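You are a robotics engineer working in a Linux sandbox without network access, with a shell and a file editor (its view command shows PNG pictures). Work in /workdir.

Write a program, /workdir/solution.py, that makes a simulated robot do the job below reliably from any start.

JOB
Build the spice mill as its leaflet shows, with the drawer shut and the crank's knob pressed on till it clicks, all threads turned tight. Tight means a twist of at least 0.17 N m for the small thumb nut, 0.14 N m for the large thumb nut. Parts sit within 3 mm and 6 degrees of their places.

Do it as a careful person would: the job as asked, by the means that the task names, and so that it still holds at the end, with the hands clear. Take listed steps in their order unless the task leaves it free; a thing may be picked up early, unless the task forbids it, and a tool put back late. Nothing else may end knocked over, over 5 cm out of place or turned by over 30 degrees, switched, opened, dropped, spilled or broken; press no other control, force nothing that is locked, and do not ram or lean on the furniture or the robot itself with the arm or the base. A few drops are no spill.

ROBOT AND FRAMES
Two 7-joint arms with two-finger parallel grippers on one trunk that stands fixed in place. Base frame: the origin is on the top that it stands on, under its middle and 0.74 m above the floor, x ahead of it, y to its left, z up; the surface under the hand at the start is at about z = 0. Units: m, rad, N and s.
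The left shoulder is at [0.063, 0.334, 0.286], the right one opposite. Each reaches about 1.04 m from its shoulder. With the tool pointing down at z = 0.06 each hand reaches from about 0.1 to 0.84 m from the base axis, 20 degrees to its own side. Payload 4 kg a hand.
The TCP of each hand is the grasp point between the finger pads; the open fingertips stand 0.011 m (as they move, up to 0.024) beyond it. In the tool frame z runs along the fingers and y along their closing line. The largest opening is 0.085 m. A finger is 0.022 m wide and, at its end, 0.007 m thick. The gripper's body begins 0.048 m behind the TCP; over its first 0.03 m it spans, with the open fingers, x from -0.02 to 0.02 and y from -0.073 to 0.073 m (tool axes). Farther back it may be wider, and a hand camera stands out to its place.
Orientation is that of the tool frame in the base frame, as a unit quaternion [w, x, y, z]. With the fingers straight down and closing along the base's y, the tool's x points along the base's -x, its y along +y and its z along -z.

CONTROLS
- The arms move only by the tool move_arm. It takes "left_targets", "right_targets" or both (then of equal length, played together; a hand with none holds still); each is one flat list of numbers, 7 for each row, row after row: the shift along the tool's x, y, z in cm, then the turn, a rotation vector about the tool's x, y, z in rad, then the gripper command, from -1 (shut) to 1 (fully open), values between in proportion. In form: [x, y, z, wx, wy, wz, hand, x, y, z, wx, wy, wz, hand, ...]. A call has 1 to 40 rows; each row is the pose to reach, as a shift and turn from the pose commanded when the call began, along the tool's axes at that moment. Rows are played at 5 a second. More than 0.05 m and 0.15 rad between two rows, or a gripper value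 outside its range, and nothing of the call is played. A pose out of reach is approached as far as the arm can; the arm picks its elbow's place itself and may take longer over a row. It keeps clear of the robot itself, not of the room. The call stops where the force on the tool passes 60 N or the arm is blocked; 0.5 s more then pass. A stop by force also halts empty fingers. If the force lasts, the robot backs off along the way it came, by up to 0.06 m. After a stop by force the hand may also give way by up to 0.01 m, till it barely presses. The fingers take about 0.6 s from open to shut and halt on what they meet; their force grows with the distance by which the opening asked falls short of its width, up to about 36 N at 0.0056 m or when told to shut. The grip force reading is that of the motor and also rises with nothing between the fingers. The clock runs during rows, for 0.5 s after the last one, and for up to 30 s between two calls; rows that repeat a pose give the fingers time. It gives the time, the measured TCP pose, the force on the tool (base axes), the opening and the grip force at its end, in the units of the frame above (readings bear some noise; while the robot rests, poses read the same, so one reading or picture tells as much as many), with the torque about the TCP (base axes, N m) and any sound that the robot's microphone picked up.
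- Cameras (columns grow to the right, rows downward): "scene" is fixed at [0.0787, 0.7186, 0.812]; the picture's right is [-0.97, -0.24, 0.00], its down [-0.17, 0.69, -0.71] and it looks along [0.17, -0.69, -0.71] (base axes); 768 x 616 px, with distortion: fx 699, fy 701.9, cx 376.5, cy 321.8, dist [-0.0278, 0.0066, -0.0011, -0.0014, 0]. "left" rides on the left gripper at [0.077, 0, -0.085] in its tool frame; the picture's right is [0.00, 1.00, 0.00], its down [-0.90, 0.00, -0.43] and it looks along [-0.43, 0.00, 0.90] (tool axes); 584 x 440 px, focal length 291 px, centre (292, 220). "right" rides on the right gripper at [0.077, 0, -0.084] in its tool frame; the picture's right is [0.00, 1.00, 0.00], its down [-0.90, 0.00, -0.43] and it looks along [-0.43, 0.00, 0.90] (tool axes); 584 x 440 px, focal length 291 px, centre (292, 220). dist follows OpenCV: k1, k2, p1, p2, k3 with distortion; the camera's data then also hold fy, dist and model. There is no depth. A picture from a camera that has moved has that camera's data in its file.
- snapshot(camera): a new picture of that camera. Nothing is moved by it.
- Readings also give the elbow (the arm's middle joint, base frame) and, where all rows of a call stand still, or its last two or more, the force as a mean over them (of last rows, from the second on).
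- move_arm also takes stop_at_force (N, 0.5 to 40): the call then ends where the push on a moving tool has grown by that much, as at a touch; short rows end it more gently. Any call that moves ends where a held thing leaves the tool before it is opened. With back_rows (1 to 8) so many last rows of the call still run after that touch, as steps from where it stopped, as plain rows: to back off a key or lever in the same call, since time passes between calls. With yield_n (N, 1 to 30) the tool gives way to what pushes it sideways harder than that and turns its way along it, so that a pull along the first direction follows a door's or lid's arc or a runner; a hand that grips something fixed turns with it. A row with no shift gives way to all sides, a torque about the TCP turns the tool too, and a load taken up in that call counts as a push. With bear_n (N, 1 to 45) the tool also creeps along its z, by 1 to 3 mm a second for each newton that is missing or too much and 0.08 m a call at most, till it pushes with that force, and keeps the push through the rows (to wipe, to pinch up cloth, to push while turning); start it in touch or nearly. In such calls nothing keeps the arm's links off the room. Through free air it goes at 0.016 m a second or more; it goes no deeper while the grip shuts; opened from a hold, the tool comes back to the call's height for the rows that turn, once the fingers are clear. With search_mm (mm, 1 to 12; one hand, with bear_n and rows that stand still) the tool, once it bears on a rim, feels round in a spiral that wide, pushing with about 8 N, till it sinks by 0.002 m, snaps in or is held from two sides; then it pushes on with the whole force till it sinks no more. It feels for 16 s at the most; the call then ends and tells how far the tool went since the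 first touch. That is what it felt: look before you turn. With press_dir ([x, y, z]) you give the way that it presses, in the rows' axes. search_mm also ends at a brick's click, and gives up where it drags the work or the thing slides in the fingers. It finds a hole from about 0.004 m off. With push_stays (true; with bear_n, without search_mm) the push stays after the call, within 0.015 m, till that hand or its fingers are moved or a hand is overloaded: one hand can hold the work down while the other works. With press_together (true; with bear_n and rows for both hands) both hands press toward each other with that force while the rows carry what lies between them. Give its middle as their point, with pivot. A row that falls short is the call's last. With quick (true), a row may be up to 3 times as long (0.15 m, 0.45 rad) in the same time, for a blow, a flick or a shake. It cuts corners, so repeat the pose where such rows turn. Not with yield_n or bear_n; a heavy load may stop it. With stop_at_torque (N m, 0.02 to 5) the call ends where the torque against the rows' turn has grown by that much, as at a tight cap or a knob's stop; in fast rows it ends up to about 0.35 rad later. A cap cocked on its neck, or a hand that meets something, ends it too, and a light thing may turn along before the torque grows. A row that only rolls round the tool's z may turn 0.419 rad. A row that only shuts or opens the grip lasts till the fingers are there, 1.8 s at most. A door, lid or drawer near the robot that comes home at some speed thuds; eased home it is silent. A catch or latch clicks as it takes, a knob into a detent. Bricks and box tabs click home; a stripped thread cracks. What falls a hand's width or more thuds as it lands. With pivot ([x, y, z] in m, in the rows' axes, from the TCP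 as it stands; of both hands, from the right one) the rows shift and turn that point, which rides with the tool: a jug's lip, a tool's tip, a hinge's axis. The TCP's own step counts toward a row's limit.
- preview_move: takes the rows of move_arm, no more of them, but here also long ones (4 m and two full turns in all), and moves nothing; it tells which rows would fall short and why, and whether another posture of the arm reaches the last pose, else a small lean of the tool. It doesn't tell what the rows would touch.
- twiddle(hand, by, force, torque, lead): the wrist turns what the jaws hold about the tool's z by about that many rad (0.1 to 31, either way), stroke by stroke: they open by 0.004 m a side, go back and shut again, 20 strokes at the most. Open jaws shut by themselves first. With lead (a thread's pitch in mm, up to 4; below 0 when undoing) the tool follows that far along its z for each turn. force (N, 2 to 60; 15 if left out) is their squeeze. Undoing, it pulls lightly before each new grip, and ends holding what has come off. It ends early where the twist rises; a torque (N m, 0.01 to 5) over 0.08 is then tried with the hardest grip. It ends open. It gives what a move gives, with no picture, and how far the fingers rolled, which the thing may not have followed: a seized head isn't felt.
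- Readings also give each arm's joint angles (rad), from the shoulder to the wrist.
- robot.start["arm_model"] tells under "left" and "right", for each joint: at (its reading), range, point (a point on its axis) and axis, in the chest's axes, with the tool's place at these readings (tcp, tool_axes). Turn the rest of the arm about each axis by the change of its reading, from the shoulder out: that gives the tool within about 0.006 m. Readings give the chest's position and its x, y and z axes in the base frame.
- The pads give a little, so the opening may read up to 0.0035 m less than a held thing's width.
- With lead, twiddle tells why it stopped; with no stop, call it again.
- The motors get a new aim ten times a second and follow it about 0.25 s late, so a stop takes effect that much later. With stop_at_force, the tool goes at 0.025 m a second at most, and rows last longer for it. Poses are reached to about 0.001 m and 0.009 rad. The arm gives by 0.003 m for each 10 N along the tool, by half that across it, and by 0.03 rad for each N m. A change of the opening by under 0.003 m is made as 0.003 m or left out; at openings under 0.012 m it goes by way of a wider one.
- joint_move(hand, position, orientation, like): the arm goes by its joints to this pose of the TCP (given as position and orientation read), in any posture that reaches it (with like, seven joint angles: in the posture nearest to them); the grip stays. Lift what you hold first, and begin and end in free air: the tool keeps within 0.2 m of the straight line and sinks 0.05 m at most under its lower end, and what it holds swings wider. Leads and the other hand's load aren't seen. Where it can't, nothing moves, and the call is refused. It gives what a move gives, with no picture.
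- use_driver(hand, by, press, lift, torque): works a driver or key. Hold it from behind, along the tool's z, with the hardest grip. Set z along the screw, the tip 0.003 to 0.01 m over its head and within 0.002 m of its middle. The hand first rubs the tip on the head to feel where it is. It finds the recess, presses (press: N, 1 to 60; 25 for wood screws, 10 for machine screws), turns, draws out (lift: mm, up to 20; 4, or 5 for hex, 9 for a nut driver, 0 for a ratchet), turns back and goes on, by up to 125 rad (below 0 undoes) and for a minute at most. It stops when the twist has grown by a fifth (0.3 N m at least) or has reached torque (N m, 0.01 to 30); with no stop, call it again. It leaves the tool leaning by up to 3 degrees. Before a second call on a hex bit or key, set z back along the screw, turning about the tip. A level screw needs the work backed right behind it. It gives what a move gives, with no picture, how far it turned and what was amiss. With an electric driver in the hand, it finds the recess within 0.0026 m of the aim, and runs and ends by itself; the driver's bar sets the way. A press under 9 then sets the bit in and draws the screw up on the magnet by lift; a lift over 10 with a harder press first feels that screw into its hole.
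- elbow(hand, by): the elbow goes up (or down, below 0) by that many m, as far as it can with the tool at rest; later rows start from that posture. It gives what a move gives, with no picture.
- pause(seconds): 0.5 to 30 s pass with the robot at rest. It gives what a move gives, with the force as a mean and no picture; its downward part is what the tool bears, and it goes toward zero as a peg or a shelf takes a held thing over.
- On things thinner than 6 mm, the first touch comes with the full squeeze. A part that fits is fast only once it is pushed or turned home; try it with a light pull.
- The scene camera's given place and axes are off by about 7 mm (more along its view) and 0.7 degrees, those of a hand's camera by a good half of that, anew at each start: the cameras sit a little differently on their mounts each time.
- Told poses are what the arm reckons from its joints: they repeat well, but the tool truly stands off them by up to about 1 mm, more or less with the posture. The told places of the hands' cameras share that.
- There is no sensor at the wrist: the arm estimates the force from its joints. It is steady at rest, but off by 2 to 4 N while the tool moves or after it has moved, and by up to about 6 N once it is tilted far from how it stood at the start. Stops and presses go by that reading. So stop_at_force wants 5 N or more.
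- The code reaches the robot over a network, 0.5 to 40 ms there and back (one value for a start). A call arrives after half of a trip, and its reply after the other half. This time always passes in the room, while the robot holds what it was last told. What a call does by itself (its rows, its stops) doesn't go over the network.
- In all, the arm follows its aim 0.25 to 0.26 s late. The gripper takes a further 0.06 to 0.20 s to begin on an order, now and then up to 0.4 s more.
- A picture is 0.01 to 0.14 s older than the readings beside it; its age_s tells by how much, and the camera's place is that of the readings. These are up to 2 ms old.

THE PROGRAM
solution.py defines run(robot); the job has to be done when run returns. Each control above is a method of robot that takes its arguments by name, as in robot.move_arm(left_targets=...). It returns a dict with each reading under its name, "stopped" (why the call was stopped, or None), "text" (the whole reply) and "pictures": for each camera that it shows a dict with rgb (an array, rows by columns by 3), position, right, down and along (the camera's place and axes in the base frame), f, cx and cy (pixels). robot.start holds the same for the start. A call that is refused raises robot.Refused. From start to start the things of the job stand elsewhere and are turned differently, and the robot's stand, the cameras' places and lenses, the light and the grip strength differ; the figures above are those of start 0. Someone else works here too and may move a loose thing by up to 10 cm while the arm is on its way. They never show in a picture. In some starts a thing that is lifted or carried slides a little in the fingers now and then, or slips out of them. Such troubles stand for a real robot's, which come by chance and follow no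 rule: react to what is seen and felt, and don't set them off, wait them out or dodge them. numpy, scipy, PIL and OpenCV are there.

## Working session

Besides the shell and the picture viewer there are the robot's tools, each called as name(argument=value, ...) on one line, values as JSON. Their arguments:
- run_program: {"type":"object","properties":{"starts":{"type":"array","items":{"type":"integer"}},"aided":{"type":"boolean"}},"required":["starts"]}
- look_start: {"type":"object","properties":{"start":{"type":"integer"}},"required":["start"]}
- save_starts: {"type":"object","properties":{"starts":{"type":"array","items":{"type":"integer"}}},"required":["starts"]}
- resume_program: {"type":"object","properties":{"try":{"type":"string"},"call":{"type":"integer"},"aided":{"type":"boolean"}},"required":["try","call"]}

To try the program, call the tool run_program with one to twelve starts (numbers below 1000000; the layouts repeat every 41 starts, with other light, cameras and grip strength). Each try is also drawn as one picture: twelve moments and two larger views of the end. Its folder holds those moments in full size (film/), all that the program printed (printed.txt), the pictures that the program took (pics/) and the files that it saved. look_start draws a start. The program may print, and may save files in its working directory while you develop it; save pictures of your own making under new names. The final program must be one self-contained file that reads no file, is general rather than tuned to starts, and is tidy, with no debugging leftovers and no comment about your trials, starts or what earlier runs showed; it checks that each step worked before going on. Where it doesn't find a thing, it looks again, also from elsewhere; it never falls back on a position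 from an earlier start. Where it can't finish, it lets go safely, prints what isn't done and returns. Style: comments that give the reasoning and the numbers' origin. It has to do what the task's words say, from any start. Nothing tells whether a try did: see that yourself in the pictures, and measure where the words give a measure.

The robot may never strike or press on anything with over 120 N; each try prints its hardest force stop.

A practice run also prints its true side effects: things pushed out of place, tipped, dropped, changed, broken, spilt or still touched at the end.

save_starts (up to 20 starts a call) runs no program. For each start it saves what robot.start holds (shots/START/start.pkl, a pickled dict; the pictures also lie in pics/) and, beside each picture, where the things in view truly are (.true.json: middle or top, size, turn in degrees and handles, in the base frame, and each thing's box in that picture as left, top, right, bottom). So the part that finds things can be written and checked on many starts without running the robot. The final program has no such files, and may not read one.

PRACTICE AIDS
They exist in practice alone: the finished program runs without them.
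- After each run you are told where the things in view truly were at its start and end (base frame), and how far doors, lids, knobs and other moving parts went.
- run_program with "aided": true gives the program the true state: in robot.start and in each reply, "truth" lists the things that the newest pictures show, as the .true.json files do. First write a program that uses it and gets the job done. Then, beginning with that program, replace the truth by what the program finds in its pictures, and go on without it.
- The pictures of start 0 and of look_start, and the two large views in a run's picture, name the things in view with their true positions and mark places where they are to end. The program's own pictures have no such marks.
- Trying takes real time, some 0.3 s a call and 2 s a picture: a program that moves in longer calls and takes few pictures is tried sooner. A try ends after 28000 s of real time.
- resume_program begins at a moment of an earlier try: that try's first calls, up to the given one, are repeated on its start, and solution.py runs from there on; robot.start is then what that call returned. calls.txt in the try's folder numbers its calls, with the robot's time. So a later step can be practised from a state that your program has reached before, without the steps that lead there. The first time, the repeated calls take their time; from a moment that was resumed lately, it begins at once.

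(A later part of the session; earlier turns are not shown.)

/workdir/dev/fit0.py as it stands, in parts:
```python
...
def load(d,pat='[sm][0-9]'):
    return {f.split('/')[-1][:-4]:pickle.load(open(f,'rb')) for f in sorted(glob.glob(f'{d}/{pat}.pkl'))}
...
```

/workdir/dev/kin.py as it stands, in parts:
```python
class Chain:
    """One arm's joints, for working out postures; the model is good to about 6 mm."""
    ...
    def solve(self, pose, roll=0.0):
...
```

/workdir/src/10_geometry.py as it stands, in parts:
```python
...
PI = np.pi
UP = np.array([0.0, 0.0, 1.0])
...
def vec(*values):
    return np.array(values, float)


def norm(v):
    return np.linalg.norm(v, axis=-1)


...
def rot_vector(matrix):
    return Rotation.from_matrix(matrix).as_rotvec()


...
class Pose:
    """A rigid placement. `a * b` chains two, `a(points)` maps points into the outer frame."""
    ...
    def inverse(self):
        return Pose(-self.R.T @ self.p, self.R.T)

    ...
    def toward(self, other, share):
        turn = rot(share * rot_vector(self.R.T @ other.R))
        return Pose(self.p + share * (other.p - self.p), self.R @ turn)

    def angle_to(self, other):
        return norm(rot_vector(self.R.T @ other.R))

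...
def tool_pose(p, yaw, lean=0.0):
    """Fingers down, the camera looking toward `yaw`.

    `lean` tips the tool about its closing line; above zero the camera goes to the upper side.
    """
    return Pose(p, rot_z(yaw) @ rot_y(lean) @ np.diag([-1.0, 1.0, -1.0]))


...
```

```bash
cd /workdir && cat src/10_geometry.py dev/base2.py dev/kin.py dev/fit0.py
```

```text
import itertools

import cv2
import numpy as np
from scipy.spatial.transform import Rotation

PI = np.pi
UP = np.array([0.0, 0.0, 1.0])


# ---------------------------------------------------------------- geometry

def vec(*values):
    return np.array(values, float)


def norm(v):
    return np.linalg.norm(v, axis=-1)


def wrap(angle, period=2 * PI):
    """The angle, brought into half a period either side of zero."""
    return (angle + period / 2) % period - period / 2


def rot(rotation_vector):
    return cv2.Rodrigues(np.array(rotation_vector, float))[0]


def rot_vector(matrix):
    return Rotation.from_matrix(matrix).as_rotvec()


def rot_y(angle):
    return rot([0, angle, 0])


def rot_z(angle):
    return rot([0, 0, angle])


class Pose:
    """A rigid placement. `a * b` chains two, `a(points)` maps points into the outer frame."""

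    def __init__(self, p=(0, 0, 0), R=None):
        self.p = np.array(p, float)
        self.R = np.eye(3) if R is None else R

    def __mul__(self, other):
        return Pose(self(other.p), self.R @ other.R)

    def __call__(self, points):
        return np.asarray(points, float) @ self.R.T + self.p

    def inverse(self):
        return Pose(-self.R.T @ self.p, self.R.T)

    def shifted(self, by):
        return Pose(self.p + by, self.R)

    def raised(self, by):
        return self.shifted(by * UP)

    def turned(self, rotation_vector, about=None):
        """Turned about an axis of the outer frame through `about` (default: its own origin)."""
        about = self.p if about is None else about
        turn = rot(rotation_vector)
        return Pose(about + turn @ (self.p - about), turn @ self.R)

    def toward(self, other, share):
        turn = rot(share * rot_vector(self.R.T @ other.R))
        return Pose(self.p + share * (other.p - self.p), self.R @ turn)

    def angle_to(self, other):
        return norm(rot_vector(self.R.T @ other.R))

    @property
    def yaw(self):
        """Heading of the frame, read from its y axis: that stays level for a leaning tool."""
        return np.arctan2(-self.R[0, 1], self.R[1, 1])


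def tool_pose(p, yaw, lean=0.0):
    """Fingers down, the camera looking toward `yaw`.

    `lean` tips the tool about its closing line; above zero the camera goes to the upper side.
    """
    return Pose(p, rot_z(yaw) @ rot_y(lean) @ np.diag([-1.0, 1.0, -1.0]))


def circle(radius, z, n=48, x=0.0, y=0.0):
    a = np.arange(n) * 2 * PI / n
    return np.c_[x + radius * np.cos(a), y + radius * np.sin(a), np.full(n, z)]


def lathe(*profile, x=0.0, y=0.0):
    """Corner points of a convex turned body, from (radius, height) pairs."""
    return np.vstack([circle(radius, z, x=x, y=y) for radius, z in profile])


def box(xs, ys, zs):
    return np.array(list(itertools.product(xs, ys, zs)), float)


def bevelled_box(xs, ys, zs, bevel=0.001):
    inset = [(a + bevel, b - bevel) for a, b in (xs, ys, zs)]
    return np.vstack([box(xs, inset[1], inset[2]), box(inset[0], ys, inset[2]),
                      box(inset[0], inset[1], zs)])


def rectangle(xs, ys, z):
    return np.array([(xs[0], ys[0], z), (xs[1], ys[0], z), (xs[1], ys[1], z), (xs[0], ys[1], z)])

import numpy as np, cv2, pickle, time
from scipy.spatial.transform import Rotation as Rot
PI=np.pi
def quat_R(q):
    return Rot.from_quat([q[1], q[2], q[3], q[0]]).as_matrix()
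def rotv(w): return Rot.from_rotvec(w).as_matrix()
def logR(R): return Rot.from_matrix(R).as_rotvec()
def rz(a): return rotv([0, 0, a])
def ry(a): return rotv([0, a, 0])
def wrap(a): return (a+PI)%(2*PI)-PI
DOWN = np.diag([-1.0, 1.0, -1.0])
CAM = np.array([0.078, 0.0018, -0.0846])
def tool(yaw,tilt=0.0): return rz(yaw)@ry(tilt)@DOWN
SH={'right':np.array([0.06,-0.33]),'left':np.array([0.06,0.33])}
def to_cyl(h,p,R,near):
    d=p[:2]-SH[h]; phi=np.arctan2(d[1],d[0])
    L=rz(-phi)@R; a=L[:,2]
    ax=np.cross([0,0,-1.0],a); n=np.linalg.norm(ax)
    sw=ax/n*np.arctan2(n,-a[2]) if n>1e-9 else np.zeros(3)
    T=rotv(-sw)@L@DOWN
    psi=np.arctan2(T[1,0],T[0,0])
    psi=near+wrap(psi-near)
    return np.array([np.hypot(*d),phi,p[2],sw[0],sw[1],psi])
def from_cyl(h,c):
    p=np.array([SH[h][0]+c[0]*np.cos(c[1]),SH[h][1]+c[0]*np.sin(c[1]),c[2]])
    return p,rz(c[1])@rotv([c[3],c[4],0])@rz(c[5])@DOWN
class Bot:
    def __init__(s, robot):
        s.r = robot; s.last = robot.start; s.grip = {'left': 1.0, 'right': 1.0}
        s.cmd={h:s.pose(h) for h in s.grip}; s.verbose=True
    def pose(s, h='right'):
        return np.array(s.last[h + '_position']), quat_R(s.last[h + '_orientation'])
    def call(s, name, **k):
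        s.last = getattr(s.r, name)(**k)
        return s.last
    def play(s,poses,h='right',grips=None,**k):
        for i in range(0,len(poses),40):
            p0,R0=s.cmd[h]; rows=[]
            for j,(p,R) in enumerate(poses[i:i+40]):
                rows+=list(R0.T@(p-p0)*100)+list(logR(R0.T@R))+[s.grip[h] if grips is None else grips[i+j]]
            r=s.call('move_arm',**{h+'_targets':[float(x) for x in rows]},**k)
            s.cmd[h]=(np.array(p),R)
            p1,R1=s.pose(h)
            if s.verbose: print(h,np.round(p,4),'err',np.round((p1-p)*1000,1),np.round(logR(R1@R.T),3),r['stopped'],'F',r[h+'_contact_force'],r[h+'_ft_torque'],'gap',r[h+'_finger_gap'],r[h+'_finger_force'],'t',r['clock'],'q',np.round(r[h+'_joint angles'],2),{k:v for k,v in r.items() if not k.startswith(('left_','right_','chest','text','pict','stopped','clock','left joints','right joints'))})
            if r['stopped'] or np.linalg.norm(p1-p)>0.004 or k.get('bear_n') or k.get('yield_n'): s.cmd[h]=(p1,R1)
            if r['stopped']: break
        if grips is not None: s.grip[h]=grips[-1]
        return r
    def line(s,p,R=None,h='right',step=0.04,turn=0.13,hold=0,grip=None,**k):
        p0,R0=s.cmd[h]; p=np.array(p,float)
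        if R is None: R=R0
        if grip is not None: s.grip[h]=grip
        w=logR(R0.T@R)
        n=max(1,int(np.ceil(max(np.linalg.norm(p-p0)/step,np.linalg.norm(w)/turn))))
        return s.play([(p0+(p-p0)*i/n,R0@rotv(w*i/n)) for i in range(1,n+1)]+[(p,R)]*hold,h,**k)
    def swing(s,p,R,h='right',step=0.04,turn=0.14):
        q7=s.last[h+'_joint angles'][6]
        a=to_cyl(h,*s.cmd[h],q7-PI if h=='right' else -q7-PI+2*PI*0)
        b=to_cyl(h,np.array(p,float),R,-PI)
        if h=='left':
            a=to_cyl(h,*s.cmd[h],0); b=to_cyl(h,np.array(p,float),R,a[5])
        else:
            for alt in (b[5]+2*PI,b[5]-2*PI):
                if -2*PI-0.15<alt<0.15 and abs(alt-a[5])<abs(b[5]-a[5]): b[5]=alt
        for n in range(1,200):
            P=[from_cyl(h,a+(b-a)*i/n) for i in range(n+1)]
            if all(np.linalg.norm(u[0]-v[0])<=step and np.linalg.norm(logR(u[1].T@v[1]))<=turn for u,v in zip(P,P[1:])) and abs(b[5]-a[5])/n<0.5: break
        if s.verbose: print('psi %.2f -> %.2f'%(a[5],b[5]),end=' ')
        return s.play(P[1:],h)
    def snap(s, name=None, cam='right'):
        r = s.r.snapshot(camera=cam)
        pic = dict(r['pictures'][cam])
        if name:
            if cam != 'scene': pic['tcp'], pic['R'] = s.pose(cam); pic['gap']=s.last[cam+'_finger_gap']
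            pickle.dump(pic, open(name + '.pkl', 'wb'))
            cv2.imwrite(name + '.png', pic['rgb'][:, :, ::-1])
        return pic
def rect(p,z,x0=-0.05,x1=0.8,y0=-1.0,y1=0.6,res=0.004):
    X,Y=np.meshgrid(np.arange(x1,x0,-res),np.arange(y1,y0,-res),indexing='ij')
    d=np.stack([X,Y,np.full_like(X,z)],-1)-p['position']
    a=d@p['along'];u=p['cx']+p['f']*(d@p['right'])/a;v=p['cy']+p['f']*(d@p['down'])/a
    u[a<0.01]=-9
    return cv2.remap(p['rgb'],u.astype('f4'),v.astype('f4'),cv2.INTER_LINEAR),X,Y
def rough_mill(p):
    im,X,Y=rect(p,0.06);im=im.astype('f4')+1
    r,g,b=im[...,0],im[...,1],im[...,2]
    m=((r/g>1.45)&(r/b>1.9)&(r<140)&(r>25)&(X<0.56)).astype('f4')
    sc=cv2.blur(m,(45,21))*2-cv2.blur(m,(75,51))*2
    i=np.unravel_index(sc.argmax(),sc.shape)
    return X[i],Y[i]
def clip_r(p,lo,hi):
    p=np.array(p,float);d=p[:2]-SH['right'];r=np.hypot(*d)
    p[:2]=SH['right']+d*np.clip(r,lo,hi)/r
    return p
class Chain:
    """One arm's joints, for working out postures; the model is good to about 6 mm."""
    def __init__(self, model, chest):
        self.at = np.array(model['at'])
        self.limits = np.array(model['range'])
        self.points = np.array(model['point']) + chest
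        self.axes = np.array(model['axis'])
        self.axes /= norm(self.axes)[:, None]
        u,_,v=np.linalg.svd(np.array(model['tool_axes']).T)
        self.tool = Pose(model['tcp'] + chest, u@v)
        self.wrist_length = norm(self.points[5] - self.tool.p)
        self.shoulder = np.r_[self.points[0][:2], self.points[1][2]]
    def links(self, q):
        frames, frame = [], Pose()
        for point, axis, angle in zip(self.points, self.axes, q - self.at):
            frame = frame * Pose().turned(axis * angle, point)
            frames.append(frame)
        return frames
    def place(self, q):
        f = self.links(q)
        return f[6] * self.tool, f[3](self.points[3]), f[5](self.points[5])
    def solve(self, pose, roll=0.0):
        wrist = pose.p - self.wrist_length * pose.R[:, 2]
        d = wrist - self.shoulder
        a, b, c = 0.421, 0.314, norm(d)
        if not 0.24 < c < 0.733: return None
        bend = np.arccos((c*c - a*a - b*b) / (2*a*b))
        q = vec(np.arctan2(d[1], d[0]), np.arccos(d[2]/c) - np.arctan2(b*np.sin(bend), a + b*np.cos(bend)), roll, bend, 0, 0, 0)
        for _ in range(12):
            f = self.links(q)
            w = f[3](self.points[5])
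            if norm(w - wrist) < 2e-4: break
            J = np.array([np.cross(f[i].R @ self.axes[i], w - f[i](self.points[i])) for i in (0, 1, 3)]).T
            q[[0, 1, 3]] += np.clip(np.linalg.solve(J.T@J+1e-6*np.eye(3), J.T@(wrist - w)),-.5,.5)
        else: return None
        a5, a6 = f[4].R @ self.axes[4], f[4].R @ self.axes[5]
        B = np.array([np.cross(a6, a5), a6, a5]).T
        e = Rotation.from_matrix(B.T @ pose.R @ (f[6].R@self.tool.R).T @ B).as_euler('ZYZ')
        if abs(e[0]) > PI/2: e = vec(wrap(e[0] + PI), -e[1], wrap(e[2] + PI))
        q[4:] = e
        return q
import pickle,glob
CAMERA_PITCH=0.4445
TOLD_MOUNT=Pose((0.078,0.0018,-0.0846),np.array([[0,1,0],[-np.cos(CAMERA_PITCH),0,-np.sin(CAMERA_PITCH)],[-np.sin(CAMERA_PITCH),0,np.cos(CAMERA_PITCH)]]).T)
class View:
    def __init__(s,pic,fix=None):
        s.rgb=pic['rgb'];s.f=pic['f'];s.c=vec(pic['cx']-0.5,pic['cy']-0.5)
        U,_,V=np.linalg.svd(np.array([pic['right'],pic['down'],pic['along']]).T)
        s.told=Pose(pic['position'],U@V); s.tool=s.told*TOLD_MOUNT.inverse()
        s.img=cv2.GaussianBlur(s.rgb.astype('f4'),(0,0),0.6); s.gap=pic.get('gap',0.085)
        s.set(np.zeros(6) if fix is None else fix)
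    def set(s,x): s.cam=s.told*Pose(x[:3],rot(x[3:6]))
    def project(s,P):
        q=(P-s.cam.p)@s.cam.R
        return q[...,:2]/np.maximum(q[...,2:],1e-3)*s.f+s.c
    def ray(s,uv):
        uv=np.asarray(uv,float)
        return np.concatenate([(uv-s.c)/s.f,np.ones(uv.shape[:-1]+(1,))],-1)@s.cam.R.T
    def lift(s,uv,z):
        d=s.ray(uv);return s.cam.p+d*((z-s.cam.p[2])/d[...,2:])
    def sample(s,uv,img=None):
        return cv2.remap(s.img if img is None else img,uv.astype('f4'),None,cv2.INTER_CUBIC,borderMode=cv2.BORDER_REPLICATE)
def fmask():
    m=np.ones((440,584),np.uint8)
    for s in (1,-1):
        cv2.fillPoly(m,[np.array([(292+s*(x-292),y) for x,y in [(210,255),(140,255),(95,310),(0,345),(0,440),(165,440),(210,330)]])],0)
    m[420:]=0;m[:4]=0;m[:,:4]=0;m[:,-4:]=0
    return m
FM=fmask()
def inside(hull,uv,margin):
    e=np.roll(hull,-1,0)-hull; n=np.c_[e[:,1],-e[:,0]]/np.maximum(norm(e),1e-9)[:,None]
    return ((uv@n.T-(hull*n).sum(1))<margin).all(1)
def outline(view,solids,pose,spacing=3,curves=(),sil=True):
    """returns list of (solid idx, i, j, t) samples"""
    hs=[]
    for S in solids:
        uv=view.project(pose(S)); h=cv2.convexHull(uv.astype('f4'),returnPoints=False)[:,0]; hs.append((h,uv[h]))
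    for S in curves: hs.append((np.arange(len(S)),view.project(pose(S))))
    out=[];off=0;allS=list(solids)+list(curves)
    for k,(h,uv) in enumerate(hs):
        e=np.roll(uv,-1,0)-uv;L=norm(e);cum=np.r_[0,np.cumsum(L)]
        sp=np.arange(spacing/2,cum[-1],spacing);i=np.searchsorted(cum,sp,'right')-1;t=(sp-cum[i])/L[i]
        q=uv[i]+e[i]*t[:,None]
        ok=(q>0).all(1)&(q<[583,439]).all(1)
        ok[ok]=FM[q[ok,1].astype(int),q[ok,0].astype(int)]>0
        z=pose(allS[k][h[i]]*(1-t[:,None])+allS[k][np.roll(h,-1)[i]]*t[:,None])[:,2]
        for m in range(len(solids)):
            if m!=k: ok&=~(inside(hs[m][1],q,1.5)&(sil|(z<pose(solids[m])[:,2].max()-0.001)))
        n=np.c_[e[i,1],-e[i,0]]/L[i,None]
        out.append(np.c_[h[i]+off,np.roll(h,-1)[i]+off,t,q,n][ok]);off+=len(allS[k])
    return np.vstack(out)
def edges(view,q,n,reach):
    s=np.arange(-reach-1,reach+1.01,0.5)
    prof=view.sample(q[:,None]+n[:,None]*s[None,:,None])
    g=norm(prof[:,2:]-prof[:,:-2]);s=s[1:-1]
    w=g*np.exp(-0.5*(s/reach)**2);w[:,1:-1]*=(g[:,1:-1]>=g[:,2:])&(g[:,1:-1]>=g[:,:-2]);w[:,[0,-1]]=0
    k=np.clip(w.argmax(1),1,len(s)-2);r=np.arange(len(q))
    a,b,c=g[r,k-1],g[r,k],g[r,k+1]
    d=s[k]+0.25*(a-c)/np.minimum(a-2*b+c,-1e-6)
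    return np.clip(d,-reach,reach),w[r,k]
def load(d,pat='[sm][0-9]'):
    return {f.split('/')[-1][:-4]:pickle.load(open(f,'rb')) for f in sorted(glob.glob(f'{d}/{pat}.pkl'))}
def gn(items,x,sig,reaches,x0=None):
    """items: list of (view, f(x)->(solids,curves,pose,sil)) ; f also sets camera"""
    x=x.copy();x0=x.copy() if x0 is None else x0
    for reach in reaches:
        H=np.diag(1/sig**2);g=(x0-x)/sig**2;R=[]
        for view,f,idx in items:
            solids,curves,pose,sil=f(x);o=outline(view,solids,pose,3,curves,sil)
            if len(o)<5: continue
            q,n=o[:,3:5],o[:,5:7];d,w=edges(view,q,n,reach)
            def pr(x):
                solids,curves,pose,_=f(x);V=np.vstack(list(solids)+list(curves))
                return (view.project(pose(V[o[:,0].astype(int)]*(1-o[:,2:3])+V[o[:,1].astype(int)]*o[:,2:3]))*n).sum(1)
            b=pr(x);J=np.zeros((len(o),len(idx)))
            for c,k in enumerate(idx):
                y=x.copy();y[k]+=1e-5;J[:,c]=(pr(y)-b)/1e-5
            pr(x)
            W=np.minimum(w/15,1)**2/(1+(d/(reach*0.3))**2)**2/0.7**2
            H[np.ix_(idx,idx)]+=J.T@(J*W[:,None]);g[idx]+=J.T@(W*d);R.append(d[w>10])
        x+=np.linalg.solve(H,g)
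    return x,np.sqrt(np.diag(np.linalg.inv(H))),np.median(np.abs(np.concatenate(R)))
np.set_printoptions(suppress=True,linewidth=220)
```

View /workdir/start0/pics/000_right.png

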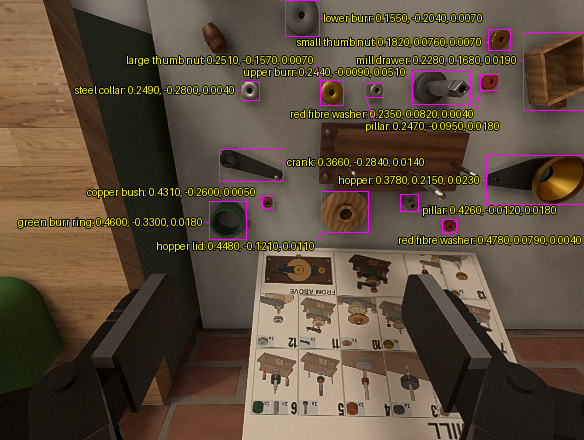

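```bash
cd /workdir && cat millfit.py partfit.py zoom.py mont.py; ls runs/004_start0 runs/005_start0 v; cat dev/e3.py; python3 -c "
import json
d=json.load(open('shots/0/pics/000_right.true.json'))
print(json.dumps(d)[:3000])"
```

```text
exec(open('src/10_geometry.py').read());exec(open('dev/fit0.py').read())
from zoom import *
S={0:(0.335,-0.068,[-2,1.5,8,0,2.6,-2.8]),5:(0.345,-0.112,[1.2,2.7,3,-3,-2.3,3]),7:(0.39,-0.308,[-1,0,0,-3,4,3]),16:(0.39,-0.216,[1.2,0,7,1,-.6,2.6]),17:(0.39,-0.552,[-.9,-3,7,-3,-3.6,3]),22:(0.34,-0.068,[3.7,-1.8,4,-1.5,7.4,-4.3])}
def mill(d):
    a,b,zt,th,A,B,h,bev,a2,b2=d
    return [bevelled_box((-a,a),(-b,b),(zt-th,zt),bev),bevelled_box((-A,A),(-B,B),(0,h),bev),box((-a2,a2),(-b2,b2),(h,zt-th))]
D=np.array([0.044,0.095,0.066,0.012,0.05,0.11,0.01,0.001,0.04,0.09])
x=list(D);sig=[0.003]*7+[0.0005,1e-6,1e-6];items=[];VV={}
for s,(mx,my,fix) in S.items():
    P=load(f'runs/005_start{s}');V=[View(p,np.array(fix)/1000) for p in P.values()];VV[s]=V
    best=(-1,)
    sol=mill(D)
    for dx in np.arange(-.018,.019,.004):
      for dy in np.arange(-.018,.019,.004):
        for yaw in np.arange(-.15,.151,.03):
            pose=Pose((mx+dx,my+dy,0),rot_z(yaw));o=outline(V[5],sol,pose,8);d,w=edges(V[5],o[:,3:5],o[:,5:7],2)
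            if w.mean()>best[0]: best=(w.mean(),mx+dx,my+dy,yaw)
    k=len(x);x+=list(np.array(fix)/1000)+list(best[1:]);sig+=[.005]*3+[.01]*3+[.01,.01,.1]
    for v in V:
        j=len(x);x+=[0]*6;sig+=[.0003]*3+[.0005]*3
        def f(x,v=v,k=k,j=j):
            v.set(x[k:k+6]+x[j:j+6]);return mill(x[:10]),[],Pose((x[k+6],x[k+7],0),rot_z(x[k+8])),True
        items.append((v,f,list(range(10))+list(range(k,k+9))+list(range(j,j+6))))
    S[s]=k
x,sd,r=gn(items,np.array(x,float),np.array(sig),[6,6,4,4,3,2,2,1.5,1.5])
print(r,np.round(x[:10]*1000,2),np.round(sd[:10]*1000,2))
for s,k in S.items(): print(s,np.round(x[k:k+9]*1000,1),np.round(sd[k:k+9]*1000,2),np.round(x[k+9:k+9+78].reshape(-1,6).std(0)*1000,2))
pickle.dump({s:x[k:k+9] for s,k in S.items()},open('cal.pkl','wb'))
ims=[]
for v,f,_ in items[39:45]:
    so,_,pose,_=f(x);o=outline(v,so,pose);c=o[:,3:5].mean(0)
    ims.append(zoom(v.rgb,(c[0]-135,c[1]-90,c[0]+135,c[1]+90),2,pts=o[:,3:5],grid=False))
tile(ims,3,'v/a.png')
exec(open('src/10_geometry.py').read());exec(open('dev/fit0.py').read())
from zoom import *
import sys
fix=pickle.load(open('cal.pkl','rb'))[0][:6]
P={**load('runs/005_start0'),**load('runs/004_start0','[hl][io]_*')}
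V={k:View(p,fix) for k,p in P.items()}
def tube(d): R,r,H=d[:3];return [lathe((R,0),(R,H))],[circle(R,H),circle(r,H)]
def nut(d): R,r,H,h=d;return [lathe((R,h),(R,H))],[circle(r,H)]
def uburr(d):
    R,h,Rs,hs,a,H,r=d
    return [lathe((R,0),(R,h)),lathe((Rs,h),(Rs,hs)),box((-a,a),(-a,a),(hs,H))],[circle(r,H),rectangle((-a,a),(-a,a),H)]
def lid(d):
    R,h0,h1,Rb,H,r=d
    return [lathe((R,h0),(R,h1)),lathe((Rb,h1),(Rb,H))],[circle(r,H),circle(Rb,H)]
def hopper(d):
    L,we,xm,wm,h,R,H,Ri,xh,rh,rb,Rb,H2=d
    pl=np.vstack([box((-L,L),(-we,we),(0,h)),box((-xm,xm),(-wm,wm),(0,h))])
    return [pl,lathe((Rb,h),(R,H2),(R,H))],[circle(Ri,H),circle(rh,h,x=xh),circle(rh,h,x=-xh),circle(rb,h)]
def crank(d):
    R,H,a,h,L,rp,Hp,w0,w1,x1,x2,w2,xb,xc,wc=d
    pl=np.vstack([box((xb,),(-w0,w0),(0,h)),box((x1,),(-w1,w1),(0,h)),box((x2,),(-w2,w2),(0,h)),box((xc,),(-wc,wc),(0,h))])
    return [pl,lathe((R,h),(R,H)),lathe((rp,h),(rp,Hp-.001),(rp-.001,Hp),x=L)],[rectangle((-a,a),(-a,a),H),circle(R,H)]
def drawer(d):
    w,y0,y1,H,wf,yf,Hf,t,rk,yk0,yk1,zk=d
    k=lathe((rk,yk0),(rk,yk1))[:,[0,2,1]]*[1,-1,1]+[0,0,zk]
    return [box((-w,w),(-y1,y0),(0,H)),box((-wf,wf),(-yf,-y1),(0,Hf)),k],[rectangle((-w+t,w-t),(-y1,y0-t),H)]
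def knob(d):
    r0,r1,z1,r2,z2,r3,H=d
    return [lathe((r0,0),(r1,z1),(r2,z2),(r3,H))[:,[2,0,1]]+[-0.0175,0,0.013]],[]
T={'bush':(tube,[9,4.5,10],(.431,-.26,0)),'collar':(tube,[13,4.5,8],(.249,-.28,0)),'washer':(tube,[11,3.5,8],(.478,.079,0)),'washer2':(tube,[11,3.5,8],(.235,.082,0)),
'pillar':(tube,[9,3.5,36],(.247,-.095,0)),'pillar2':(tube,[9,3.5,36],(.426,-.012,0)),'ring':(tube,[29,24,36],(.46,-.33,0)),'lburr':(nut,[22.3,4.5,14,0],(.155,-.204,0)),
'snut':(nut,[11.3,3,14,4],(.182,.076,0)),'lnut':(nut,[16.3,4,14,4],(.251,-.157,0)),
'uburr':(uburr,[22.3,12,9,86,6.3,102,4.5],(.244,-.009,142)),'lid':(lid,[42,4,9,15,22,10],(.448,-.121,0)),
'hopper':(hopper,[90,11,20,27,6,40,45,37,78,3.5,14,18,40],(.378,.215,-83)),
'crank':(crank,[14,16,7,7,85,4,28,13,8,88,94,3,-6,-12,6],(.366-.04*np.cos(1.24),-.284-.04*np.sin(1.24),71)),
'drawer':(drawer,[26,46,24,37,28,30,39,4,7,38,46,20],(.228,.168,116)),
'knob':(knob,[8,13,15,13,27,8,35],(.176,-.35,35))}
ims=[]
for n in sys.argv[1:] or T:
    fn,d,p=T[n];d=np.array(d)/1000;k=len(d)
    if n=='knob': p=(*V['hi_lburr'].lift([162,77],.013)[:2],30)
    x=np.r_[d,p[:2],np.radians(p[2])];sig=np.r_[[.002]*k,.002,.002,.1];items=[]
    for name,v in V.items():
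        if n=='crank' and name in ('hi_lnut','lo_lnut','hi_mill','hi_uburr','lo_uburr') : continue
        c=v.project(vec(*p[:2],0.01));dist=norm(v.cam.p-vec(*p[:2],0))
        if 25<c[0]<560 and 20<c[1]<400 and FM[int(c[1]),int(c[0])] and dist<0.42:
            j=len(x);x=np.r_[x,0,0];sig=np.r_[sig,.0004,.0004]
            def f(x,j=j): return (*fn(x[:k]),Pose((x[k]+x[j],x[k+1]+x[j+1],0),rot_z(x[k+2])),False)
            items.append((v,f,list(range(k+3))+[j,j+1]))
    x,sd,r=gn(items,x,sig,[4,4,3,3,2,2,1.5,1.5,1.5])
    print(n,len(items),'%.2f'%r,np.round(x[:k]*1000,1),np.round(sd[:k]*1000,1),np.round(x[k:k+2]*1000,1),round(np.degrees(x[k+2]),1))
    if k>4:
      items.sort(key=lambda it:norm(it[0].cam.p-vec(*p[:2],0)))
      for v,f,_ in items[:2]:
        so,cu,pose,_=f(x);o=outline(v,so,pose,3,cu,False);lo=o[:,3:5].min(0)-8;hi=o[:,3:5].max(0)+8
        s=max(1,int(min(440/(hi-lo))));ims.append(zoom(v.rgb,(*lo,*hi),s,pts=o[:,3:5],grid=False))
tile(ims,4,'v/a.png')
import cv2,numpy as np
def zoom(rgb,box,s=4,gamma=0.7,pts=None,grid=True):
    x0,y0,x1,y1=[int(v) for v in box]
    M=np.array([[s,0,-x0*s+(s-1)/2],[0,s,-y0*s+(s-1)/2]],float)
    a=cv2.warpAffine(np.ascontiguousarray(rgb[:,:,::-1]),M,((x1-x0)*s,(y1-y0)*s),flags=cv2.INTER_CUBIC)
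    a=(255*(a/255.)**gamma).astype('uint8')
    if pts is not None:
        for u,v in pts:
            if abs(u)<2000 and abs(v)<2000: cv2.circle(a,(int(round((u-x0)*s+(s-1)/2)),int(round((v-y0)*s+(s-1)/2))),1,(0,255,0),-1)
    if grid:
        for u in range((x0//20+1)*20,x1,20): cv2.putText(a,str(u),(int((u-x0)*s)-10,10),0,0.35,(0,255,255));cv2.line(a,(int((u-x0)*s+s//2),12),(int((u-x0)*s+s//2),18),(0,255,255))
        for v in range((y0//20+1)*20,y1,20): cv2.putText(a,str(v),(0,int((v-y0)*s)+4),0,0.35,(0,255,255));cv2.line(a,(24,int((v-y0)*s+s//2)),(30,int((v-y0)*s+s//2)),(0,255,255))
    return a
def tile(ims,cols,out):
    h=max(i.shape[0] for i in ims);w=max(i.shape[1] for i in ims)
    W=np.zeros((h*((len(ims)+cols-1)//cols),w*cols,3),'uint8')
    for k,i in enumerate(ims): W[h*(k//cols):h*(k//cols)+i.shape[0],w*(k%cols):w*(k%cols)+i.shape[1]]=i
    cv2.imwrite(out,W)
import sys
from PIL import Image, ImageDraw
def mont(files,out,cols=3,scale=1,box=None):
    ims=[Image.open(f).convert('RGB') for f in files]
    if box: ims=[i.crop(box) for i in ims]
    if scale!=1: ims=[i.resize((int(i.width*scale),int(i.height*scale)),Image.BICUBIC) for i in ims]
    w=max(i.width for i in ims);h=max(i.height for i in ims)
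    W=Image.new('RGB',(w*cols,h*((len(ims)+cols-1)//cols)))
    for k,i in enumerate(ims):
        ImageDraw.Draw(i).text((3,3),files[k].split('/')[-1][:-4],fill=(255,255,0))
        W.paste(i,(w*(k%cols),h*(k//cols)))
    W.save(out)
if __name__=='__main__':
    out,cols,scale=sys.argv[1],int(sys.argv[2]),float(sys.argv[3])
    box=None;fs=sys.argv[4:]
    if ',' in fs[0]: box=tuple(map(int,fs[0].split(',')));fs=fs[1:]
    mont(fs,out,cols,scale,box)
runs/004_start0:
calls.txt
film
film.png
hi_bush.pkl
hi_bush.png
hi_collar.pkl
hi_collar.png
hi_crank.pkl
hi_crank.png
hi_drawer.pkl
hi_drawer.png
hi_hob.pkl
hi_hob.png
hi_hopper.pkl
hi_hopper.png
hi_knob.pkl
hi_knob.png
hi_lburr.pkl
hi_lburr.png
hi_lid.pkl
hi_lid.png
hi_lnut.pkl
hi_lnut.png
hi_mill.pkl
hi_mill.png
hi_pillar.pkl
hi_pillar.png
hi_ring.pkl
hi_ring.png
hi_snut.pkl
hi_snut.png
hi_snut2.pkl
hi_snut2.png
hi_uburr.pkl
hi_uburr.png
hi_washer.pkl
hi_washer.png
lo_bush.pkl
lo_bush.png
lo_collar.pkl
lo_collar.png
lo_crank.pkl
lo_crank.png
lo_drawer.pkl
lo_drawer.png
lo_hopper.pkl
lo_hopper.png
lo_lid.pkl
lo_lid.png
lo_lnut.pkl
lo_lnut.png
lo_ring.pkl
lo_ring.png
lo_snut.pkl
lo_snut.png
lo_snut2.pkl
lo_snut2.png
lo_uburr.pkl
lo_uburr.png
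lo_washer.pkl
lo_washer.png
pics
printed.txt
solution.py

runs/005_start0:
calls.txt
film
film.png
m0.pkl
m0.png
m1.pkl
m1.png
m2.pkl
m2.png
m3.pkl
m3.png
m4.pkl
m4.png
m5.pkl
m5.png
pics
printed.txt
s0.pkl
s0.png
s1.pkl
s1.png
s2.pkl
s2.png
s3.pkl
s3.png
s4.pkl
s4.png
s5.pkl
s5.png
s6.pkl
s6.png
shut.pkl
shut.png
solution.py

v:
a.png
b.png
dist.png
l0.png
l1.png
l2.png
m0.png
m1.png
s0.png
s1.png
s10.png
s11.png
s2.png
s3.png
s4.png
s5.png
s6.png
s7.png
s8.png
s9.png
def run(robot):
    b = Bot(robot)
    mx,my=rough_mill(robot.start['pictures']['right'])
    print('mill',mx,my)
    b.swing([0.12,0.66,0.45],tool(1.39+0.75),h='left')
    p,R=b.pose()
    b.swing([mx-0.02,my+0.02,0.39],tool(0))
    b.snap('s0')
    Z=0.30
    for k,(x,y,yaw) in enumerate([(0.477,my+0.25,0),(0.49,my,0),(0.47,my-0.22,0),(0.25,my-0.25,PI),(0.25,my,PI),(0.24,my+0.27,PI)]):
        b.swing(clip_r([x,y,Z],0.2,0.62),tool(yaw))
        b.snap('s%d'%(k+1))
    for k,(dx,dy,z,yaw,tilt) in enumerate([(-0.02,0,0.26,PI,0),(0,-0.03,0.25,-PI/2,0),(0,0.03,0.25,PI/2,0),(0.0,0,0.25,0,0),(-0.08,0,0.25,0,-0.3),(0.05,0,0.25,0,0.4)]):
        b.swing([mx+dx,my+dy,z],tool(yaw,tilt))
        b.snap('m%d'%k)
    b.line([mx+0.05,my,0.25],grip=-1,hold=4)
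    b.snap('shut')
{"time_s": 0.0, "things": [{"name": "mill drawer", "centre": [0.228, 0.168, 0.019], "size": [0.056, 0.092, 0.039], "yaw": 116.0, "tilt": 0, "foot_top_z": [0.0, 0.039], "box": [523, 32, 584, 110]}, {"name": "lower burr", "centre": [0.155, -0.204, 0.007], "size": [0.045, 0.045, 0.014], "yaw": 97.0, "tilt": 0, "foot_top_z": [0.0, 0.014], "box": [285, 0, 319, 36]}, {"name": "copper bush", "centre": [0.431, -0.26, 0.005], "size": [0.018, 0.018, 0.01], "yaw": 90.0, "tilt": 0, "foot_top_z": [0.0, 0.01], "box": [262, 196, 273, 208]}, {"name": "upper burr", "centre": [0.244, -0.009, 0.051], "size": [0.045, 0.045, 0.102], "yaw": 142.0, "tilt": 0, "foot_top_z": [0.0, 0.102], "box": [412, 71, 470, 104]}, {"name": "green burr ring", "centre": [0.46, -0.33, 0.018], "size": [0.058, 0.058, 0.036], "yaw": -109.0, "tilt": 0, "foot_top_z": [0.0, 0.036], "box": [209, 201, 246, 239]}, {"name": "hopper", "centre": [0.378, 0.215, 0.023], "size": [0.18, 0.08, 0.045], "yaw": -83.0, "tilt": 0, "foot_top_z": [0.0, 0.045], "box": [486, 155, 584, 204]}, {"name": "pillar", "centre": [0.426, -0.012, 0.018], "size": [0.018, 0.018, 0.036], "yaw": 20.0, "tilt": 0, "foot_top_z": [0.0, 0.037], "box": [400, 194, 418, 211]}, {"name": "red fibre washer", "centre": [0.235, 0.082, 0.004], "size": [0.022, 0.022, 0.008], "yaw": -166.0, "tilt": 0, "foot_top_z": [0.0, 0.008], "box": [480, 74, 499, 90]}, {"name": "pillar", "centre": [0.247, -0.095, 0.018], "size": [0.018, 0.018, 0.036], "yaw": -42.0, "tilt": 0, "foot_top_z": [0.0, 0.037], "box": [365, 83, 383, 97]}, {"name": "red fibre washer", "centre": [0.478, 0.079, 0.004], "size": [0.022, 0.022, 0.008], "yaw": -12.0, "tilt": 0, "foot_top_z": [0.0, 0.008], "box": [442, 219, 456, 232]}, {"name": "hopper lid", "centre": [0.448, -0.121, 0.011], "size":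 [0.084, 0.084, 0.022], "yaw": -146.0, "tilt": 0, "foot_top_z": [0.0, 0.022], "box": [321, 191, 368, 232]}, {"name": "crank", "centre": [0.366, -0.284, 0.014], "size": [0.108, 0.028, 0.028], "yaw": 71.0, "tilt": 0, "foot_top_z": [0.0, 0.028], "box": [219, 149, 283, 181]}, {"name": "steel collar", "centre": [0.249, -0.28, 0.004], "size": [0.026, 0.026, 0.008], "yaw": -37.0, "tilt": 0, "foot_top_z": [0.0, 0.008], "box": [241, 81, 259, 100]}, {"name": "small thumb nut", "centre": [0.182, 0.076, 0.007], "size": [0.023, 0.023, 0.014], "yaw": 83.0, "tilt": 0, "foot_top_z": [0.0, 0.014], "box": [488, 29, 510, 50]}, {"name": "small thumb nut", "centre": [0.248, 0.344, 0.007], "size": [0.023, 0.023, 0.014], "yaw": 76.0, "tilt": 0, "foot_top_z": [0.0, 0.014]}, {"name": "large thumb nut", "centre": [0.251, -0.157, 0.007], "size": [0.033, 0.033, 0.014], "yaw": -129.0, "tilt": 0, "foot_top_z": [0.0, 0.014], "box": [320, 80, 343, 105]}]}
```

View /workdir/v/l1.png

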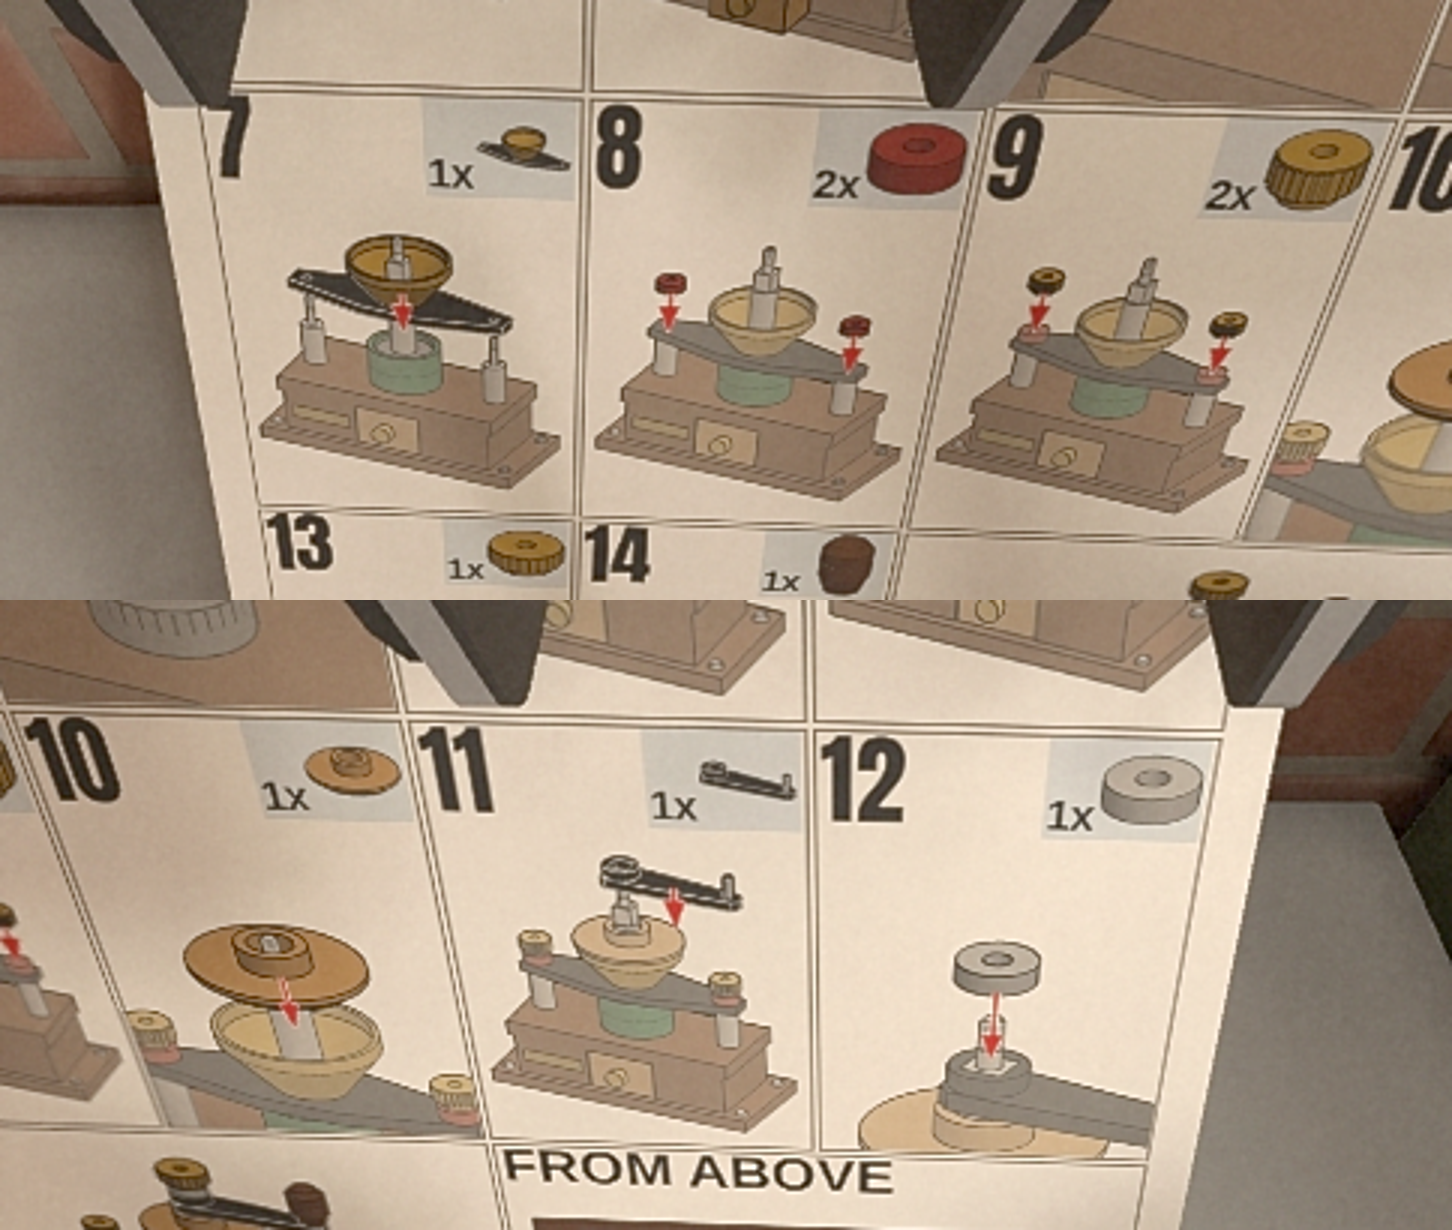

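```bash
cd /workdir && python3 mont.py v/a.png 3 0.8 runs/005_start0/m[0-5].png && python3 - <<'E'
import pickle,numpy as np
s=pickle.load(open('shots/0/start.pkl','rb'))
print(s['arm_model']['right'])
print(s['text'][:1500])
E
```

```text
{'at': [1.27357, -0.16284, 0.69464, 1.62926, 0.10559, 1.63764, 2.56406], 'range': [[-3.05433, 3.05433], [-2.19911, 2.19911], [-3.05433, 3.05433], [0.03491, 2.53073], [-3.05433, 3.05433], [-2.04204, 2.04204], [-3.05433, 3.05433]], 'point': [[0.06, -0.33, -0.1283], [0.0651, -0.3316, 0.0], [0.0612, -0.366, 0.2076], [0.0478, -0.3934, 0.4159], [0.2184, -0.2744, 0.4305], [0.3068, -0.2164, 0.4375], [0.3068, -0.2165, 0.2701]], 'axis': [[0.0, 0.0, 1.0], [-0.9562, 0.2928, 0.0], [0.0475, 0.155, -0.9868], [-0.5496, 0.8289, 0.1038], [-0.8354, -0.5456, -0.0667], [-0.5467, 0.8373, -0.0014], [-0.0006, 0.0013, 1.0]], 'slides': [False, False, False, False, False, False, False], 'tcp': [0.3069, -0.2167, 0.128], 'tool_axes': [[-1.0, -0.0008, -0.0006], [-0.0008, 1.0, -0.0013], [0.0006, -0.0013, -1.0]]}
clock: 0.0
left_position: [0.3676, 0.0778, 0.4028]
left_orientation: [0.0, 0.001, 1.0, -0.001]
left_contact_force: [0.0, 0.0, 0.0]
left_ft_torque: [0.0, 0.0, 0.0]
left_finger_gap: 0.0851
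left_finger_force: 0.0
left_joint angles: [0.691, 0.199, 0.012, 1.328, -0.003, 1.614, 2.464]
left_elbow: [0.1281, 0.281, 0.6979]
right_position: [0.307, -0.2167, 0.4138]
right_orientation: [0.0, 0.0, 1.0, -0.001]
right_contact_force: [0.0, 0.0, 0.0]
right_ft_torque: [0.0, 0.0, 0.0]
right_finger_gap: 0.0851
right_finger_force: 0.1
right_joint angles: [1.274, -0.162, 0.695, 1.628, 0.106, 1.637, 2.564]
right_elbow: [0.0479, -0.3932, 0.702]
chest position: [-0.0001, 0.0003, 0.2857]
chest axes: [[1.0, 0.0, 0.0], [0.0, 1.0, 0.0], [0.0, 0.0, 1.0]]
```

View /workdir/v/a.png

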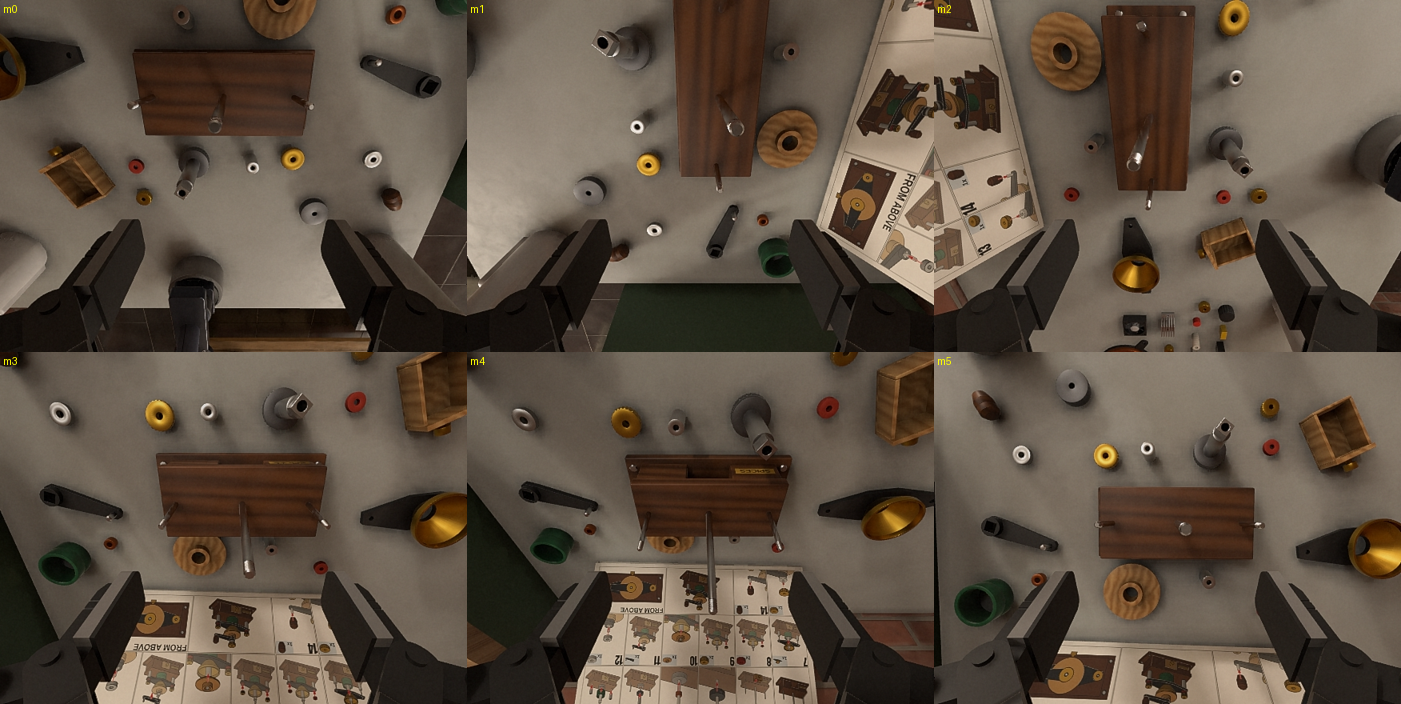

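```bash
cd /workdir && cat > dev/arm0.py <<'E'
import pickle,time
def read_pose(reply,hand='right'):
    w,x,y,z=reply[hand+'_orientation']
    return Pose(reply[hand+'_position'],Rotation.from_quat([x,y,z,w]).as_matrix())
LOG=open('log.txt','w')
def log(*a): print(*a,file=LOG,flush=True)
np.set_printoptions(suppress=True,linewidth=220,precision=4)
class Arm:
    def __init__(s,robot,hand='right',model=None):
        s.robot=robot;s.hand=hand;s.reply=robot.start;s.grip=robot.start[hand+'_finger_gap']/0.0425-1
        s.grip=min(1,s.grip)
        s.chain=Chain((model or robot.start['arm_model'])[hand],np.array(robot.start['chest position']))
    @property
    def pose(s): return read_pose(s.reply,s.hand)
    @property
    def q(s): return np.array(s.reply[s.hand+'_joint angles'])
    def call(s,name,tag='',**k):
        r=s.reply=getattr(s.robot,name)(**k);h=s.hand
        log(name,tag,{a:b for a,b in k.items() if 'targets' not in a and a not in('position','orientation','like','hand')},'t',r['clock'],'p',r[h+'_position'],'st',r['stopped'],'F',r[h+'_contact_force'],r[h+'_ft_torque'],'gap',r[h+'_finger_gap'],r[h+'_finger_force'],'q',np.round(s.q,2),{k:v for k,v in r.items() if not k.startswith(('left_','right_','chest','text','pict','stopped','clock','left joints','right joints','truth'))})
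        return r
    def play(s,poses,grips=None,**k):
        inv=s.pose.inverse();rows=[]
        for j,P in enumerate(poses):
            d=inv*P;rows+=[*(d.p*100),*rot_vector(d.R),s.grip if grips is None else grips[j]]
        if grips is not None: s.grip=grips[-1]
        r=s.call('move_arm',**{s.hand+'_targets':[float(x) for x in rows]},**k)
        log('   err',np.round((s.pose.p-poses[-1].p)*1000,1),np.round(rot_vector(s.pose.R@poses[-1].R.T),3))
        return r
    def line(s,P,step=0.04,turn=0.13,hold=0,**k):
        A=s.pose;n=max(1,int(np.ceil(max(norm(P.p-A.p)/step,A.angle_to(P)/turn))))
        return s.play([A.toward(P,i/n) for i in range(1,n+1)]+[P]*hold,**k)
    def jaws(s,gap,n=1):
        s.grip=float(np.clip(gap/0.0425-1,-1,1))
        return s.call('move_arm','jaws',**{s.hand+'_targets':[0,0,0,0,0,0,s.grip]*n})
    def jump(s,P,like=None):
        q=s.chain.solve(P) if like is None else like
        x,y,z,w=Rotation.from_matrix(P.R).as_quat()
        k={} if q is None else dict(like=[float(v) for v in q])
        r=s.call('joint_move',hand=s.hand,position=[float(v) for v in P.p],orientation=[float(v) for v in (w,x,y,z)],**k)
        log('   like',None if q is None else np.round(q,2),'err',np.round((s.pose.p-P.p)*1000,1),np.round(rot_vector(s.pose.R@P.R.T),3))
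        return r
    def snap(s,name=None,cam=None,**extra):
        cam=cam or s.hand
        pic=dict(s.robot.snapshot(camera=cam)['pictures'][cam]);pic['gap']=s.reply[s.hand+'_finger_gap'];pic.update(extra)
        if name:
            pickle.dump(pic,open(name+'.pkl','wb'));cv2.imwrite(name+'.png',pic['rgb'][:,:,::-1])
        return pic
def look_pose(eye,target,up=UP):
    """tool pose whose camera sits at eye, looking at target, picture upright"""
    a=np.array(target,float)-eye;a/=norm(a);r=np.cross(a,up);r/=norm(r);d=np.cross(a,r)
    c,s_=np.cos(.4445),np.sin(.4445)
    M=Pose((0.078,0.0018,-0.0846),np.array([[0,1,0],[-c,0,-s_],[-s_,0,c]]).T)
    return Pose(eye,np.array([r,d,a]).T)*M.inverse()
E
cat > dev/e4.py <<'E'
def run(robot):
    R=Arm(robot);L=Arm(robot,'left')
    def tr(f,*a,**k):
        try: return f(*a,**k)
        except robot.Refused as e: log('REFUSED',e)
    tr(R.jump,tool_pose((0.35,-0.25,0.35),0))
    tr(L.jump,look_pose(vec(0.35,0.10,0.45),(0.35,-0.25,0.45)))
    def sn(n): L.snap(n,tool=(R.pose.p,R.pose.R),rgap=R.reply['right_finger_gap'],q=R.q)
    sn('g_side85')
    R.jaws(0.0);sn('g_side0')
    tr(R.jump,tool_pose((0.35,-0.25,0.35),PI/2));sn('g_front0')
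    for g in (0.02,0.04,0.06,0.085):
        R.jaws(g);sn('g_front%d'%(g*1000));R.snap('own%d'%(g*1000))
    tr(R.jump,tool_pose((0.35,-0.25,0.35),-PI/2));sn('g_back85')
    R.snap('scene1',cam='scene')
    tr(R.jump,tool_pose((0.35,-0.55,0.35),0))
    tr(L.jump,look_pose(vec(0.12,0.08,0.25),(0.344,-0.057,0.10)));sn('mill_a')
    tr(L.jump,look_pose(vec(0.344,0.27,0.25),(0.344,-0.057,0.12)));sn('mill_b')
    tr(L.jump,tool_pose((0.12,0.66,0.45),2.14))
    tr(R.jump,tool_pose((0.35,-0.15,0.35),0))
    tr(R.jump,look_pose(vec(0.15,-0.10,0.22),(0.344,-0.057,0.08)));R.snap('mill_c')
    tr(R.jump,tool_pose((0.35,-0.15,0.35),0))
    tr(R.jump,tool_pose((0.35,-0.15,0.35),PI))
    tr(R.jump,tool_pose((0.15,0.1,0.30),PI))
    tr(R.jump,tool_pose((0.55,-0.5,0.40),0))
E
cat src/10_geometry.py dev/kin.py dev/arm0.py dev/e4.py > solution.py
```

```text
(no output)
```

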